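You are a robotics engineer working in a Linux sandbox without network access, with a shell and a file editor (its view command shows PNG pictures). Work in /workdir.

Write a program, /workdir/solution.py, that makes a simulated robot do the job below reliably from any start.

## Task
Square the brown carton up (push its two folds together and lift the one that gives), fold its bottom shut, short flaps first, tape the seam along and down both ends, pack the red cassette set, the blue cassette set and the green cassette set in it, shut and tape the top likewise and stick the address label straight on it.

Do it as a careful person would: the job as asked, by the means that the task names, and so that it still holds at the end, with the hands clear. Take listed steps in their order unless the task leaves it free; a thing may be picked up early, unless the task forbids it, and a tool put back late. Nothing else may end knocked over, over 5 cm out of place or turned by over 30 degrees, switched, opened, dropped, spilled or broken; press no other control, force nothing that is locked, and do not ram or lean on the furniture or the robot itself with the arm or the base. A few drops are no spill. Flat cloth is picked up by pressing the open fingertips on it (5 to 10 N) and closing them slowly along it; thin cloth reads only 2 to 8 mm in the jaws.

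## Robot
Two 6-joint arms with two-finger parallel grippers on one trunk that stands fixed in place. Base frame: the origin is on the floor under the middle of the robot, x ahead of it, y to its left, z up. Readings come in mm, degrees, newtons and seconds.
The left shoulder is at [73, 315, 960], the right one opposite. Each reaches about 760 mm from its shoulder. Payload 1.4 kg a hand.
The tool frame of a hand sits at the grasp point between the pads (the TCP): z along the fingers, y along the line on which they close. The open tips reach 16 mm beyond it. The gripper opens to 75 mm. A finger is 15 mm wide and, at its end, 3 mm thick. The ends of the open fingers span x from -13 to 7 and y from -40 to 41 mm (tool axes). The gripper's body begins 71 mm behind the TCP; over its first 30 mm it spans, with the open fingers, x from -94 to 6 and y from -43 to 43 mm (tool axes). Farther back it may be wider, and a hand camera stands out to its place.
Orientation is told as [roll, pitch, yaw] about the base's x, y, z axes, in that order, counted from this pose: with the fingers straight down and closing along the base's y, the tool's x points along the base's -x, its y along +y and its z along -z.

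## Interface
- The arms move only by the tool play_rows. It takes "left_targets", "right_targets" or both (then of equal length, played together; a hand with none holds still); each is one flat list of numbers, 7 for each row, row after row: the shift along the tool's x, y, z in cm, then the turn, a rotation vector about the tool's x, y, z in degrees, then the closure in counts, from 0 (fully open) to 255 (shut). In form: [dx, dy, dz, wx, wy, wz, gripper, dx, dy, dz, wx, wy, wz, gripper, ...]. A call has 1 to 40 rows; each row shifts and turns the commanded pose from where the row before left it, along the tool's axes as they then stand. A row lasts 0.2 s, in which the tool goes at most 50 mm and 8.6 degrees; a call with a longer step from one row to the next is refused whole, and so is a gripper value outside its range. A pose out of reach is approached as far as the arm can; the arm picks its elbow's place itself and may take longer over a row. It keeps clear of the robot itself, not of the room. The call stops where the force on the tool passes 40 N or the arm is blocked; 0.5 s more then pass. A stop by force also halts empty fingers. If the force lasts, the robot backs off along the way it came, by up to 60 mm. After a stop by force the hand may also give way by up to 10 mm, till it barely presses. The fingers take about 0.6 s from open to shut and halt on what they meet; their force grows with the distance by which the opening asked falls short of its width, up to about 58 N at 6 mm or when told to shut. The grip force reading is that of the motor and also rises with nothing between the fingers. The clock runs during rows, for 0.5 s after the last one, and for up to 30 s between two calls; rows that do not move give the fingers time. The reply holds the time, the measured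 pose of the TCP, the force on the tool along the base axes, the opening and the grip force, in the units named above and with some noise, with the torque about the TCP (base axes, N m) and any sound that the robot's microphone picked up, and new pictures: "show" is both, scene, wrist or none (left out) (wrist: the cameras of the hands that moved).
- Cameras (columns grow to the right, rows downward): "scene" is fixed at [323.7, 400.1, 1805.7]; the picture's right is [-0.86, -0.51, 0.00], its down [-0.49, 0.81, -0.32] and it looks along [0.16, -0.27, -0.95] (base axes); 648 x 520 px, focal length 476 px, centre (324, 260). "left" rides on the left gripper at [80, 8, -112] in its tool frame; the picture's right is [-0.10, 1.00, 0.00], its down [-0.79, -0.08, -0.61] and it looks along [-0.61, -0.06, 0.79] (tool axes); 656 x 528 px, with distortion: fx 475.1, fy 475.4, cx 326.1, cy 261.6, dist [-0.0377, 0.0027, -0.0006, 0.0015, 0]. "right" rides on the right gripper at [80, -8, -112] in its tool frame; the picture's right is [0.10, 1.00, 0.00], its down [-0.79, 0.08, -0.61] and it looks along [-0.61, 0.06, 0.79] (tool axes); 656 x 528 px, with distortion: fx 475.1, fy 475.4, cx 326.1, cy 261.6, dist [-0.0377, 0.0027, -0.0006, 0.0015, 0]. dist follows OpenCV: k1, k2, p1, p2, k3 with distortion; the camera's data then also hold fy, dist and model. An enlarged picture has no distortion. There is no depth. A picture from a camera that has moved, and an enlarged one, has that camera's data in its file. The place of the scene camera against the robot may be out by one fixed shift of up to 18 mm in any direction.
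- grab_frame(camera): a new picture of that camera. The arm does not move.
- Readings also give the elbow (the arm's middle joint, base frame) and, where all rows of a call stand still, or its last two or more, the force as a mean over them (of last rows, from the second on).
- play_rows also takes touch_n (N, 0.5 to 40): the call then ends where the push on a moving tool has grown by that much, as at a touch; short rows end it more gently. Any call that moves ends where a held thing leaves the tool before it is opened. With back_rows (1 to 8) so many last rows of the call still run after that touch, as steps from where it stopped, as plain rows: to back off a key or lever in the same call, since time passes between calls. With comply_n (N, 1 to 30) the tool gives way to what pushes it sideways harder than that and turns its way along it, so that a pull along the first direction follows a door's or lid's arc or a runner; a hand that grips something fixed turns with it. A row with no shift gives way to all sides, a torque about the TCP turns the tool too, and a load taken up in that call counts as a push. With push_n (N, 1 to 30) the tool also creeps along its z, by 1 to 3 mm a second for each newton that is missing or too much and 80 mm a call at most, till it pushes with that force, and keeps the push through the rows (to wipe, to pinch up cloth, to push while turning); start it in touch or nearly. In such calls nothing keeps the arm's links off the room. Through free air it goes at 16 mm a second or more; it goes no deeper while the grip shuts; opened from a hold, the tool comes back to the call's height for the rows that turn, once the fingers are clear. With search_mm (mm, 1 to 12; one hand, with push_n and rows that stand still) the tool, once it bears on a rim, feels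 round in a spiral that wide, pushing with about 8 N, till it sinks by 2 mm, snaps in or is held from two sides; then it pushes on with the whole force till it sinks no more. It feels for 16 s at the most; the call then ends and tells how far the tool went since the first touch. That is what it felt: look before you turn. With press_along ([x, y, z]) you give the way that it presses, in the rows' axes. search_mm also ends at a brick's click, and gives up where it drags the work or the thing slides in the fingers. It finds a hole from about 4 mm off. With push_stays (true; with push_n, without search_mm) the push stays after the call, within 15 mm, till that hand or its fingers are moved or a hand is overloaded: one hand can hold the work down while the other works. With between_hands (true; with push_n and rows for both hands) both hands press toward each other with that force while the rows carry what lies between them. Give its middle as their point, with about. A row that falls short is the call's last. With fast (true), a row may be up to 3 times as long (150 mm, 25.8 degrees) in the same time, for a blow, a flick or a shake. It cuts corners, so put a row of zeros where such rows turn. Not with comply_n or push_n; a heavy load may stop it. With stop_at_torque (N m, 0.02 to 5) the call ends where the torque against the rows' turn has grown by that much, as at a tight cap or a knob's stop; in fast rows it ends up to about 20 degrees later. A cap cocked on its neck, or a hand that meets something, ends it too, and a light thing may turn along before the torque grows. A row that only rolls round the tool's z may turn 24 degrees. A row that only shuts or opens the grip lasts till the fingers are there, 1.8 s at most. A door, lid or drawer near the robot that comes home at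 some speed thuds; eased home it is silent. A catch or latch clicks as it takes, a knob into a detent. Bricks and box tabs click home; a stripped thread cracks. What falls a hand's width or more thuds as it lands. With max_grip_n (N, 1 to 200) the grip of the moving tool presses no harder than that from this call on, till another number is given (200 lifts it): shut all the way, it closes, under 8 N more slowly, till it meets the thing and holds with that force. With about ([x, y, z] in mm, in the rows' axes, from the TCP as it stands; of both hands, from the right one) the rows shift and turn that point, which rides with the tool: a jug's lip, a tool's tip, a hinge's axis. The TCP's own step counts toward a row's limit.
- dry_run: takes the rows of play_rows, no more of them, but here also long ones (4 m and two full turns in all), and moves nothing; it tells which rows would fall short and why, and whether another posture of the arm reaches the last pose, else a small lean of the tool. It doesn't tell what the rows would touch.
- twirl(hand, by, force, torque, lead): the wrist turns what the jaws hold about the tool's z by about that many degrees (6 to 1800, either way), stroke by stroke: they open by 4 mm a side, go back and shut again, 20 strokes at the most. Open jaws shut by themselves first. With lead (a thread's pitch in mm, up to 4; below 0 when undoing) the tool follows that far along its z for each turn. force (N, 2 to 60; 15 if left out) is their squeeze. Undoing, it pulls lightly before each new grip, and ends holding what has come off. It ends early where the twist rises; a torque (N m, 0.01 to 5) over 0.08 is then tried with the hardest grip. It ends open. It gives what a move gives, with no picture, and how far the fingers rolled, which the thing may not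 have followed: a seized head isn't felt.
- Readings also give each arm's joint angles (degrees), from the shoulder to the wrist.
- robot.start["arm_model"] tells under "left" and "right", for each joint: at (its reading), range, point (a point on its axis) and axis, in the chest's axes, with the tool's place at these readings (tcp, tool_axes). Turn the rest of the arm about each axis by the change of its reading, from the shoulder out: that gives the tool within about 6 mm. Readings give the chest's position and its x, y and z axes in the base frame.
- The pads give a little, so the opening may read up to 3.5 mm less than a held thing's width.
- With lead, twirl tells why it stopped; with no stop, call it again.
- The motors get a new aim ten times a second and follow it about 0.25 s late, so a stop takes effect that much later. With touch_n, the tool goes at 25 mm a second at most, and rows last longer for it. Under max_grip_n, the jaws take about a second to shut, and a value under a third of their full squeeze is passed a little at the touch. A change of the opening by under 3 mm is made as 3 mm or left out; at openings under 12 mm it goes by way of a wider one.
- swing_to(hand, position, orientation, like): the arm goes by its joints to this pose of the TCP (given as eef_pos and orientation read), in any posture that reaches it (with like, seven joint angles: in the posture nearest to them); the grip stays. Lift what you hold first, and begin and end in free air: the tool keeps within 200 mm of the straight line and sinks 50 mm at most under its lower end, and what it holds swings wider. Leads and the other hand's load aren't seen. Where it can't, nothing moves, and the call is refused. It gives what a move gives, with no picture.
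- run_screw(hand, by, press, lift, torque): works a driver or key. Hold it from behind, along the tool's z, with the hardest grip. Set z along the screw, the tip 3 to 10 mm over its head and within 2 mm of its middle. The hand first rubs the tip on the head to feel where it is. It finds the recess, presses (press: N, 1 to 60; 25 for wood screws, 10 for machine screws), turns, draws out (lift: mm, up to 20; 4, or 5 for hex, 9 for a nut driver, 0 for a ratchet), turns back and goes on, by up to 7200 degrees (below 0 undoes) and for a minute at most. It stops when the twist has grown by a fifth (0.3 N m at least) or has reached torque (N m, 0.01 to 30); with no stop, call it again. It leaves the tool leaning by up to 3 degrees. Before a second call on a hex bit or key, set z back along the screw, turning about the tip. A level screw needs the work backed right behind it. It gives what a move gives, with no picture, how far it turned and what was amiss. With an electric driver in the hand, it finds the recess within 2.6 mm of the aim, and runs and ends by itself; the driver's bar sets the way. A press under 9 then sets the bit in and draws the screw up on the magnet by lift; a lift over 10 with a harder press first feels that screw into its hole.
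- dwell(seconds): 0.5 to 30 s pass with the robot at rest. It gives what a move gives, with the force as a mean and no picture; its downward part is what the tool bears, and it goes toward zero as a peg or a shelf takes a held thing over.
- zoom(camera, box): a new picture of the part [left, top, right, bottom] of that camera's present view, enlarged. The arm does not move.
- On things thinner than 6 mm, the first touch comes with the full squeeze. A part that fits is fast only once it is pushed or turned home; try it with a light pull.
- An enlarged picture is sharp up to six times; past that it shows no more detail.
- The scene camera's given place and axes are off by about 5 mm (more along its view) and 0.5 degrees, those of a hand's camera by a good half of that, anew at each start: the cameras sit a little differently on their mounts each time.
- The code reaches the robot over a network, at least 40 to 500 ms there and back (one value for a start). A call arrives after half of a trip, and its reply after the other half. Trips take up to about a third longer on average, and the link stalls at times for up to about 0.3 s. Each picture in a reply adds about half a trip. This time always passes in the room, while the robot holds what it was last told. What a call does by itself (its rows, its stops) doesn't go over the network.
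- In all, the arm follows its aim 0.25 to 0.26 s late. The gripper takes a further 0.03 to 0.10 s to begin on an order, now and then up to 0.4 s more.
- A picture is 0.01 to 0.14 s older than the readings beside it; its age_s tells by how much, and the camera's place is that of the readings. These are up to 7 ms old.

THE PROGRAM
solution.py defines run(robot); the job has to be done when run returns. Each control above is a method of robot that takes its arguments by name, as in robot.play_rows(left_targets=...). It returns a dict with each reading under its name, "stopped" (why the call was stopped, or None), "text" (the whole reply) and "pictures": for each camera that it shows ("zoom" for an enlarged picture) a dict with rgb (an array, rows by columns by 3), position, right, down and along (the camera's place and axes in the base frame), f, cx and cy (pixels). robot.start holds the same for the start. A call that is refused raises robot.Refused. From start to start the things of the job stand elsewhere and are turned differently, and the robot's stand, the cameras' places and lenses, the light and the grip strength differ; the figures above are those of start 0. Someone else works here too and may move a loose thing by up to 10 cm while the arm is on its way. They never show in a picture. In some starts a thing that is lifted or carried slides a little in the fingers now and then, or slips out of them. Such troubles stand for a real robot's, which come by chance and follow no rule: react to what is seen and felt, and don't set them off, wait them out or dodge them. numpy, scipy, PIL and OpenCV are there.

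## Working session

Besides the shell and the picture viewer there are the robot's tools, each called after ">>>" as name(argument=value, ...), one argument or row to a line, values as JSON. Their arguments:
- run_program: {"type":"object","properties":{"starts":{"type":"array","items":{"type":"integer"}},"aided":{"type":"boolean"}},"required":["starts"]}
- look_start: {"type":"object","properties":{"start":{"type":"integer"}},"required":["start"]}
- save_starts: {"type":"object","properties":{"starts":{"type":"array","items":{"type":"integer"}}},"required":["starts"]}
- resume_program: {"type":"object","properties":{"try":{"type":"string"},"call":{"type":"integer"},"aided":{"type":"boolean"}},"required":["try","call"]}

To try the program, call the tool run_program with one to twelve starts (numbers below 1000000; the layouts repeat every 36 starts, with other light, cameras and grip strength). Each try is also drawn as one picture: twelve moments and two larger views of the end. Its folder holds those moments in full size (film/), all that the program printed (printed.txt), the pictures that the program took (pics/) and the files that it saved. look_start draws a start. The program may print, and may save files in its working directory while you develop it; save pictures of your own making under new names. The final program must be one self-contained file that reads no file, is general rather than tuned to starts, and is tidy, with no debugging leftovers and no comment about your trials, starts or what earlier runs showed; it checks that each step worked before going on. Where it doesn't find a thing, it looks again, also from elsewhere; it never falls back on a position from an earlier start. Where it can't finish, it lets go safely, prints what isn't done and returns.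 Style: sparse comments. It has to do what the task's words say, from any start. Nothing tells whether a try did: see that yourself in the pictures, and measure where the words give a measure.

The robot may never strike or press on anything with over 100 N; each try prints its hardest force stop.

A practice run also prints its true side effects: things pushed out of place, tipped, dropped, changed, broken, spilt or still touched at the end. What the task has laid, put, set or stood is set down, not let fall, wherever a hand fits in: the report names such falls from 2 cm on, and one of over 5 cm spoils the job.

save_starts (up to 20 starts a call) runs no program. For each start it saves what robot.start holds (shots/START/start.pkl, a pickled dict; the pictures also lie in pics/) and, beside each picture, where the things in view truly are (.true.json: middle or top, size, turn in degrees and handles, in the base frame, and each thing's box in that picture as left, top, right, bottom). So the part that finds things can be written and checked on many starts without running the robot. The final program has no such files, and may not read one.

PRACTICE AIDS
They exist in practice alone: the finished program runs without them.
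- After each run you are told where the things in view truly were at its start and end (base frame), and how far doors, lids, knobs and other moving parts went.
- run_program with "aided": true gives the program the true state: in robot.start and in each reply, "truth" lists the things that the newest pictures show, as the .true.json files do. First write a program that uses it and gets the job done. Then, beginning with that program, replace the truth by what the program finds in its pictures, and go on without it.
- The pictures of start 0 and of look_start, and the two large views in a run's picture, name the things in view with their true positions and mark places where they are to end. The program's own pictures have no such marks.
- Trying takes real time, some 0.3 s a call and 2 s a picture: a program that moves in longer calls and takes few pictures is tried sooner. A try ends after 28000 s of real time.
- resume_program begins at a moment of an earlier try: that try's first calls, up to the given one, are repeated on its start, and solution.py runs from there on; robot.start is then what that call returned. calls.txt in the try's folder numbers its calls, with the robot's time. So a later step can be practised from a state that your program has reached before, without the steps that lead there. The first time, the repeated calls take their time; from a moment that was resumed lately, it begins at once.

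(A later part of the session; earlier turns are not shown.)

```bash
cd /workdir; cat src/see.py src/find.py src/bench.py src/carry.py
```

```text
def first_hit(eye, points, blocks, shrink=0.0):
    """How far along the way from the eye to each point the first block lies, as a fraction."""
    first = np.full(points.shape[:-1], np.inf)
    for block in blocks:
        half = np.maximum(block.size / 2 - shrink, 0.01)
        start, way = (eye - block.middle) @ block.axes, (points - eye) @ block.axes + 1e-9
        a, b = (-half - start) / way, (half - start) / way
        enter = np.minimum(a, b).max(-1)
        first = np.minimum(first, np.where((enter < np.maximum(a, b).min(-1)) & (enter > 0), enter, np.inf))
    return first


def edge_samples(blocks, spacing):
    """Points along the blocks' edges: the block, the edge's axis and the place in units of the block's size."""
    rows = []
    for (b, block), axis in itertools.product(enumerate(blocks), range(3)):
        count = int(block.size[axis] / spacing)
        corners = itertools.product((-0.5, 0.5) if block.size[0] > 5 else (0,), (-0.5, 0.5))
        for t, corner in itertools.product(range(count), corners):
            rows.append((b, axis, *np.insert(corner, axis, (t + 0.5) / count - 0.5)))
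    rows = np.array(rows)
    return rows[:, 0].astype(int), rows[:, 1].astype(int), rows[:, 2:]


def edge_points(blocks, samples):
    which, axis, place = samples
    middles, axes, sizes = (np.array([getattr(b, k) for b in blocks])[which] for k in ('middle', 'axes', 'size'))
    return middles + (axes @ (place * sizes)[..., None])[..., 0], axes[np.arange(len(which)), :, axis]


def facing(block, eye):
    """Of a thin plate, whose rims look dark, only the face that is turned to the eye."""
    if block.size[0] > 5:
        return block
    normal = block.axes[:, 0] * np.sign((eye - block.middle) @ block.axes[:, 0])
    return Block(block.middle + normal * block.size[0] / 2, block.axes, block.size * vec(0, 1, 1))


def edge_evidence(view, blocks, samples, colour, others, offsets):
    """For the edge points in sight: their indices, normals, whether they are on the outline, and how much
    the picture looks like their edge at each offset along the normal."""
    blocks = [facing(b, view.p) for b in blocks]
    points, ways = edge_points(blocks, samples)
    sight = points - view.p
    seen = (first_hit(view.p, points, blocks + others, 0.6) > 1) & (np.abs((unit(sight) * ways).sum(-1)) < 0.95)
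    seen = np.flatnonzero(seen & (view.sample(view.free, points[None])[0] > 0.9))
    if not len(seen):
        return seen, np.zeros((0, 3)), np.zeros(0, bool), np.zeros((0, len(offsets)))
    points, normals = points[seen], unit(np.cross(sight, ways)[seen])
    pixel = norm(sight[seen])[:, None, None] / view.K[0, 0] * normals[:, None]
    line = points[:, None] + offsets[:, None] * normals[:, None]
    tones = view.tones()
    step = sum(view.sample(tones, line + pixel + ways[seen, None] * t) - view.sample(tones, line - pixel + ways[seen, None] * t)
               for t in (-1.5, 0, 1.5)) / 3
    strength = norm(step) + 2 * norm(step - step.mean(-1, keepdims=True))
    body = [np.isfinite(first_hit(view.p, points + s * 1.5 * normals, blocks))[:, None] for s in (-1, 1)]
    shown = [view.sample(view.mask(colour), line + s * 2.5 * pixel) for s in (-1, 1)]
    gate = np.prod([np.where(b, m, 1 - 0.6 * m) for b, m in zip(body, shown)], 0) * np.where(body[0] & body[1], 0.6, 1)
    return seen, normals, (body[0] ^ body[1])[:, 0], strength / (strength + 0.3) * gate * view.sample(view.free, line)


def fit(shape, guess, sigma, views, colour, others=(), spacing=7.0):
    """The values near guess for which the edges of the blocks shape(values) lie on edges in the views.

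    Also returns the share of the outline that the pictures bear out and the length of it in sight."""
    guess, sigma, random = np.array(guess, float), np.array(sigma, float), np.random.default_rng(0)
    samples, values = edge_samples(shape(guess), spacing), guess
    for spread in (1, 0.5, 0.2, 0.06):
        blocks = shape(values)
        points = edge_points(blocks, samples)[0]
        moves = np.array([edge_points(shape(values + 0.01 * s), samples)[0] - points for s in np.diag(sigma)]) * 100
        reach = 2 + 2 * spread * np.percentile(norm(norm(moves).T), 90)
        offsets = np.linspace(-reach, reach, 101)
        parts = [edge_evidence(v, blocks, samples, colour, list(others), offsets) for v in views]
        seen, normals, outline, evidence = map(np.concatenate, zip(*parts))
        if outline.sum() < 5:
            return guess, 0.0, 0.0
        slopes, rows = (moves[:, seen] * normals).sum(-1) * 50 / reach, np.arange(len(seen))
        best, scatter = np.zeros(len(guess)), np.full(len(guess), float(spread))
        for width in (9, 7, 5, 3, 2, 1):
            smooth = ndimage.uniform_filter1d(ndimage.maximum_filter1d(evidence, width), width + 1 - width % 2)
            trials = best + scatter * random.normal(size=(300, len(guess)))
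            score = smooth[rows, np.clip(np.rint(trials @ slopes).astype(int) + 50, 0, 100)].sum(1)
            elite = trials[np.argsort(norm(trials + (values - guess) / sigma) ** 2 * 0.5 - score)[:20]]
            best, scatter = elite.mean(0), elite.std(0) * 1.2 + 0.03 * spread
        values = values + best * sigma
    found = ndimage.maximum_filter1d(evidence, int(150 / reach) | 1)[rows, np.clip(np.rint(best @ slopes).astype(int) + 50, 0, 100)]
    return values, (found[outline] > 0.3).mean(), outline.sum() * spacing


CELL = 5.0
GROUND = np.stack(np.meshgrid(np.arange(150, 880, CELL), np.arange(-850, 800, CELL), [TABLE], indexing='ij'), -1)[:, :, 0]


def plan_of(views, colour, height, others=()):
    """For each cell of the table, how well the views agree on that colour at that height; nan where none sees it."""
    points, total, count = GROUND + Z * height, 0, 0
    for view in views:
        free = (view.sample(view.free, points) > 0.9) & (first_hit(view.p, points, others) > 1)
        total, count = total + free * view.sample(view.mask(colour), points), count + free
    return total / np.where(count, count, np.nan)


def patch(yaw, size, offset=(0, 0), rim=15.0):
    """A template for plans: a rectangle against its surround."""
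    half = np.ceil((norm(vec(*size)) / 2 + norm(vec(*offset)) + rim) / CELL)
    cells = np.stack(np.meshgrid(*[np.arange(-half, half + 1) * CELL] * 2, indexing='ij'), -1) @ rot(Z, yaw)[:2, :2]
    beyond = (np.abs(cells - offset) - np.divide(size, 2)).max(-1)
    inner, outer = beyond < 0, (beyond > 0) & (beyond < rim)
    return inner / inner.sum() - 0.7 * outer / outer.sum()


def locate(layers, period=180, count=3, least=0.2):
    """The few (x, y, yaw) at which the layers, each a plan with a patch's size and offset, match best."""
    yaws, found = np.arange(0, period, 5), []
    scores = np.array([sum(cv2.filter2D(np.nan_to_num(plan, nan=0.15), -1, patch(yaw, *form)) for plan, *form in layers) for yaw in yaws])
    while len(found) < count and scores.max() > least * len(layers):
        k, i, j = np.unravel_index(np.argmax(scores), scores.shape)
        found.append(vec(*GROUND[i, j, :2], wrap(yaws[k])))
        scores[np.abs(wrap(yaws - yaws[k], period)) < 30, max(i - 3, 0):i + 4, max(j - 3, 0):j + 4] = 0
    return found


def best_fit(shape, guesses, *details, least=0.55):
    """Of the fits from several guesses, the values that the pictures bear out best; None if they bear out none."""
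    values, best = None, least
    for guess in guesses:
        found, support, _ = fit(shape, guess, *details)
        if support > best:
            values, best = found, support
        if best > 0.85:
            break
    return values
LABEL = vec(76, 114)


def gun_parts(x, y, yaw):
    """The handle and the roll of the gun as it lies on its side."""
    at = lambda *local: vec(x, y, TABLE) + rot(Z, yaw) @ vec(*local)
    return [Block(at(-89.5, -20, 29), yaw, (130, 24, 32)), Block(at(35, 8, 29), yaw, (80, 80, 50))]


def label_sheet(x, y, yaw, height=75.0):
    return Block((x, y, TABLE + height), rot(Z, yaw) @ np.column_stack([Z, X, Y]), (0.2, *LABEL))


def find_table(views):
    """The table's near edge and its left and right ends."""
    grey = np.nan_to_num(plan_of(views, 'paper', 0)) > 0.5
    xs, ys = GROUND[:, 0, 0], GROUND[0, :, 1]
    near = np.argmax(grey[:, np.abs(ys) < 450].mean(1) > 0.25)
    ends = ys[ndimage.binary_opening(grey[near + 10:near + 70].mean(0) > 0.5, np.ones(15))]
    return xs[near] - CELL / 2, ends.max(), ends.min()


def inside(table, points, margin=(0, 0)):
    """How far the points lie within the table's edges, less a margin at its near edge and at its ends."""
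    near, left, right = table
    return np.minimum(points[..., 0] - near - margin[0], np.minimum(left - points[..., 1], points[..., 1] - right) - margin[1])


def find_leaflet(marks):
    marks = marks[(marks[:, 2] > TABLE + 85) & (marks[:, 0] > 540) & (np.abs(marks[:, 1]) < 600)]
    if len(marks) < 30:
        raise Trouble('the leaflet is not to be seen')
    feet = marks[:, :2] - np.outer(marks[:, 2] - TABLE, (0.577, 0))
    line = least_squares(lambda k: k[0] + k[1] * feet[:, 1] - feet[:, 0], (np.median(feet[:, 0]), 0), loss='cauchy', f_scale=4).x
    y = np.percentile(marks[np.abs(line[0] + line[1] * feet[:, 1] - feet[:, 0]) < 8, 1], (1, 99)).mean() - 18
    return easel((line[0] + line[1] * y, y), bearing((line[1], 1)), 470)


def find_flat(views, others=()):
    """The flat carton's (x, y, yaw) and how far it seems to lie over the table."""
    shape = lambda k: lying(*k[:3], lift=k[3]).plates()
    guesses = [(*(p[:2] - 70 * heading(p[2])[:2]), p[2], 0) for p in locate([(plan_of(views, 'card', 10, others), (340, 240))], count=2)]
    values = best_fit(shape, guesses, (7, 7, 2, 6), views, 'card', others, 12)
    if values is None:
        return None
    middle = vec(*values[:2], TABLE + values[3] + 11) + 70 * heading(values[2])

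    def slots(yaw):
        lines = middle + np.array(list(itertools.product((-105, -85, -65, 65, 85, 105), range(-40, -19), (0,))))[:, (1, 0, 2)] @ rot(Z, yaw).T
        tones, free = (np.concatenate([v.sample(image(v), lines.reshape(6, -1, 3)) for v in views])
                       for image in (lambda v: v.tones()[..., 1], lambda v: v.free))
        return np.mean((np.median(tones, 1) - tones.min(1))[free.min(1) > 0.9].tolist() or 0.2)

    yaw = wrap(max((values[2], values[2] + 180), key=slots))
    return best_fit(shape, [(*(middle - 70 * heading(yaw))[:2], yaw, values[3])], (2, 2, 1, 3), views, 'card', others, 12)


def find_gun(views, others=()):
    guesses = locate([(plan_of(views, 'red', 57, others), (62, 62), (35, 8)), (plan_of(views, 'red', 42, others), (130, 24), (-90, -20)),
                      (plan_of(views, 'tape', 53, others), (100, 100), (35, 8))], 360, 1, 0.3)
    return best_fit(lambda k: gun_parts(*k)[:1], guesses, (4, 4, 3), views, 'red', [*others, *(gun_parts(*g)[1] for g in guesses)], 4, least=0.4)


def find_label(views, table, others=()):
    """The label as it lies on its feeder."""
    dark = plan_of(views, 'dark', 72, others) * (inside(table, GROUND, (10, 70)) > 0), (120, 118), (0, 26)
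    light = ndimage.grey_closing(np.nan_to_num(plan_of(views, 'paper', 75, others)), 3), LABEL
    guesses = [g for g in locate([dark, dark, light], 360, 8) if abs(wrap(g[2] + 90)) < 75]
    return best_fit(lambda k: [label_sheet(*k)], guesses, (6, 6, 4), views, 'paper', others, 4)


def find_cassette(views, colour, others=(), masked=()):
    """A cassette set that stands on its long edge."""
    clear = np.all([b.distance(GROUND + Z * 30) > 0 for b in [TABLE_TOP, *masked]], 0)
    guesses = locate([(plan_of(views, colour, height, others) * clear, CASSETTE[:2]) for height in (70, 45)])
    return best_fit(lambda k: [cassette(*k)], [(*g, 0) for g in guesses], (8, 8, 5, 3), views, colour, others, 6)
ORDER = ('red', 'blue', 'green')
SIGHTS = ((0, 50, 430), (25, 68, 520), (-25, 38, 480), (0, 78, 600))


class Bench:
    """The robot and what it knows of the things on the table."""

    def __init__(self, robot):
        self.a = Arms(robot)
        self.e = Eyes(self.a)
        self.things = {}
        self.table = self.box = self.gun = self.label = self.spot = None

    def blocks(self, *without):
        return [TABLE_TOP] + [block for name, block in self.things.items() if name not in without]

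    def solids(self, *without):
        """What may stand between a camera and a thing."""
        return [Block(b.middle, b.axes, b.size * 0.85) for b in self.blocks(*without)[1:]]

    def set_box(self, box, above=FLAP, below=FLAP):
        self.box, self.things['carton'] = box, box.body(above, below)

    def set_gun(self, pose):
        self.gun, self.things['gun'] = pose, Block((*pose[:2], TABLE + 29), pose[2], (310, 128, 58))

    def set_label(self, pose):
        middle = vec(*pose[:2], TABLE + 38) + 14 * heading(pose[2] + 90)
        self.label, self.things['feeder'] = pose, Block(middle, pose[2], (122, 144, 76))

    def views(self, target, sides=SIDES, sight=SIGHTS[0], size=420.0):
        turn, dip, distance = sight
        for side in sides:
            self.e.aim(side, target, self.blocks(), bearing(target - FOOT[side]) + (10 + turn) * SIGN[side], dip, distance)
        return [self.e.hand(side) for side in sides] + [self.e.scene(target, size)]

    def search(self, name, find, target, sides=SIDES):
        """Looks toward the target from one place after another until find makes the thing out."""
        for turn, sight in enumerate(SIGHTS):
            found = find(self.views(target, sides, sight, 420 + 150 * turn))
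            if found is not None:
                return found
        raise Trouble(f'the {name} is not to be seen')

    def take_stock(self):
        views, marks = self.e.survey()
        self.table, self.things['leaflet'] = find_table(views), find_leaflet(marks)
        behind, room = self.solids(), Block((600, 0, TABLE), 0, (1200, 2400, 190))

        def found(name, find):
            for x, y in ((350, 300), (350, -300), (550, 450), (550, -450), (450, 0), (450, 0)):
                pose = find()
                if pose is not None:
                    return pose
                side = 'left' if y >= 0 else 'right'
                views.append(self.e.look(side, vec(x, y, TABLE), self.blocks() + [room], 0, 75, 560))
            raise Trouble(f'the {name} is not to be seen')

        flat = found('carton', lambda: find_flat(views, behind))
        self.set_gun(found('tape gun', lambda: find_gun(views, behind)))
        sets = [found(f'{c} cassette set', lambda: find_cassette(views, c, behind, self.blocks())) for c in ORDER]
        self.e.shift(-Z * np.mean([flat[3], np.median(sets, 0)[3] - 1]), views)
        self.set_box(lying(*flat[:3]))
        self.set_label(found('label', lambda: find_label(views, self.table, behind)))
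        self.things.update({c: cassette(*pose[:3]) for c, pose in zip(ORDER, sets)})
def cassette_grips(shifts=(0,)):
    """The tool's poses in a cassette set's frame."""
    grips = list(itertools.product(shifts, (0, -12, 12, -25, 25), (1, -1)))
    return (np.array([vec(shift, 0, 26) for shift, _, _ in grips]),
            np.array([frame(vec(sin(tilt), 0, -cos(tilt)), Y * flip) for _, tilt, flip in grips]))


def from_above(thing, grips, heights):
    ps = thing.middle + grips[0] @ thing.axes.T
    return ps[:, None] + np.outer(heights, Z), repeated(thing.axes @ grips[1], len(heights))


def cassette_again(b, colour, views):
    """Where a cassette set stands now, first sought where it stood."""
    old, others = b.things[colour], b.solids(colour)
    guess = *old.middle[:2], bearing(old.axes[:, 0]), 0
    pose = best_fit(lambda k: [cassette(*k)], [guess], (5, 5, 4, 1), views, colour, others, 6, least=0.65)
    return find_cassette(views, colour, others, [b.things['gun'], b.things['leaflet']]) if pose is None else pose


def pick_cassette(b, colour, goals, obstacles, shifts):
    """Grips a cassette set so that it can be set down at one of the goals; returns that goal and the grip."""
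    a, grips = b.a, cassette_grips(shifts)
    awkward = 6 * np.abs(grips[1][:, 0, 2]) + np.abs(grips[0][:, 0]) / 6
    putting = np.array([a.score('left', *from_above(g, grips, (0, 30, 70, 125)), 46, obstacles, other=False) for g in goals])
    for _ in range(5):
        thing, around = b.things[colour], b.blocks(colour)
        taking = a.score('left', *from_above(thing, grips, (0, 30, 70)), 62, around, other=False)
        table = np.minimum(np.minimum(taking, putting), 9) * 3 - awkward - 0.1 * np.arange(len(goals))[:, None]
        g, k = np.unravel_index(np.argmax(table), table.shape)
        print('pick', colour, g, grips[0][k], grips[1][k][:, 2], taking[k], putting[g, k])
        if min(taking[k], putting[g, k]) < -2:
            raise Trouble(f'the {colour} cassette set is out of reach')
        grip = grips[0][k], grips[1][k]
        p, R = thing.middle + thing.axes @ grip[0], thing.axes @ grip[1]
        a.closure['left'] = counts(62)
        a.reach('left', p + Z * 70, R, b.blocks())
        pose = cassette_again(b, colour, [b.e.hand('left'), b.e.scene(thing.middle, 380)])
        if pose is None:
            pose = b.search(f'{colour} cassette set', lambda views: cassette_again(b, colour, views), thing.middle, ['left'])
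            b.things[colour] = cassette(*pose[:3])
            continue
        now = b.things[colour] = cassette(*pose[:2], bearing(thing.axes[:, 0]) + wrap(pose[2] - bearing(thing.axes[:, 0]), 180))
        if norm(now.middle - thing.middle) > 12 or now.axes[:, 0] @ thing.axes[:, 0] < cos(10):
            continue
        p, R = now.middle + now.axes @ grip[0], now.axes @ grip[1]
        a.move('left', p + Z * 40, R)
        if not a.move('left', p, speed=12) and 30 < a.grip('left', 0, max_grip_n=35) < 42:
            centres = (np.array(list(itertools.product((-40, 0, 40), (0,), (-18, 18)))) - grip[0]) @ grip[1]
            a.hold('left', np.column_stack([centres, np.full(6, 24)]), 1.7, -grip[0] @ grip[1])
            return goals[g], grip
        a.grip('left', 62)
        a.move('left', p + Z * 70, R)
    raise Trouble(f'the {colour} cassette set could not be gripped')


def stage(b, colour, zones):
    """Sets a cassette set down outside the zones."""
    a, old = b.a, b.things[colour]
    places = [cassette(x, y, yaw) for x in np.arange(b.table[0] + 50, 660, 25) for y in np.arange(50, 700, 25) for yaw in range(0, 360, 45)]
    outlines = np.array([outline(p) for p in places])
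    free = ((gap(outlines, zones) > 0) & (gap(outlines, b.blocks(colour)[1:]) > 48) & (inside(b.table, outlines, (25, 40)).min(-1) > 0)
            & (np.abs(norm(outlines.mean(1)[:, :2] - FOOT['left'][:2]) - 385) < 105))
    places = sorted((p for p, ok in zip(places, free) if ok), key=lambda p: norm(p.middle - old.middle) - 30 * p.axes[0] @ old.axes[0])
    if not places:
        raise Trouble(f'there is no room for the {colour} cassette set')
    for _ in range(4):
        goal, grip = pick_cassette(b, colour, places[:25], b.blocks(colour), (0,))
        p, R = goal.middle + goal.axes @ grip[0], goal.axes @ grip[1]
        if not (a.shift('left', Z * 30) or a.travel('left', p + Z * 30, R, b.blocks(colour)) or a.opening('left') < 25):
            a.move('left', p - Z, speed=6)
            b.things[colour] = goal
        else:
            b.things[colour] = cassette(*a.point('left')[:2], bearing(a.pose('left')[1][:, 0]))
        a.hold('left', None)
        a.grip('left', 60)
        a.shift('left', Z * 70)
        if b.things[colour] is goal:
            return
        b.things[colour] = cassette(*b.search(f'{colour} cassette set', lambda v: cassette_again(b, colour, v), b.things[colour].middle, ['left'])[:3])
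    raise Trouble(f'the {colour} cassette set keeps slipping')
```

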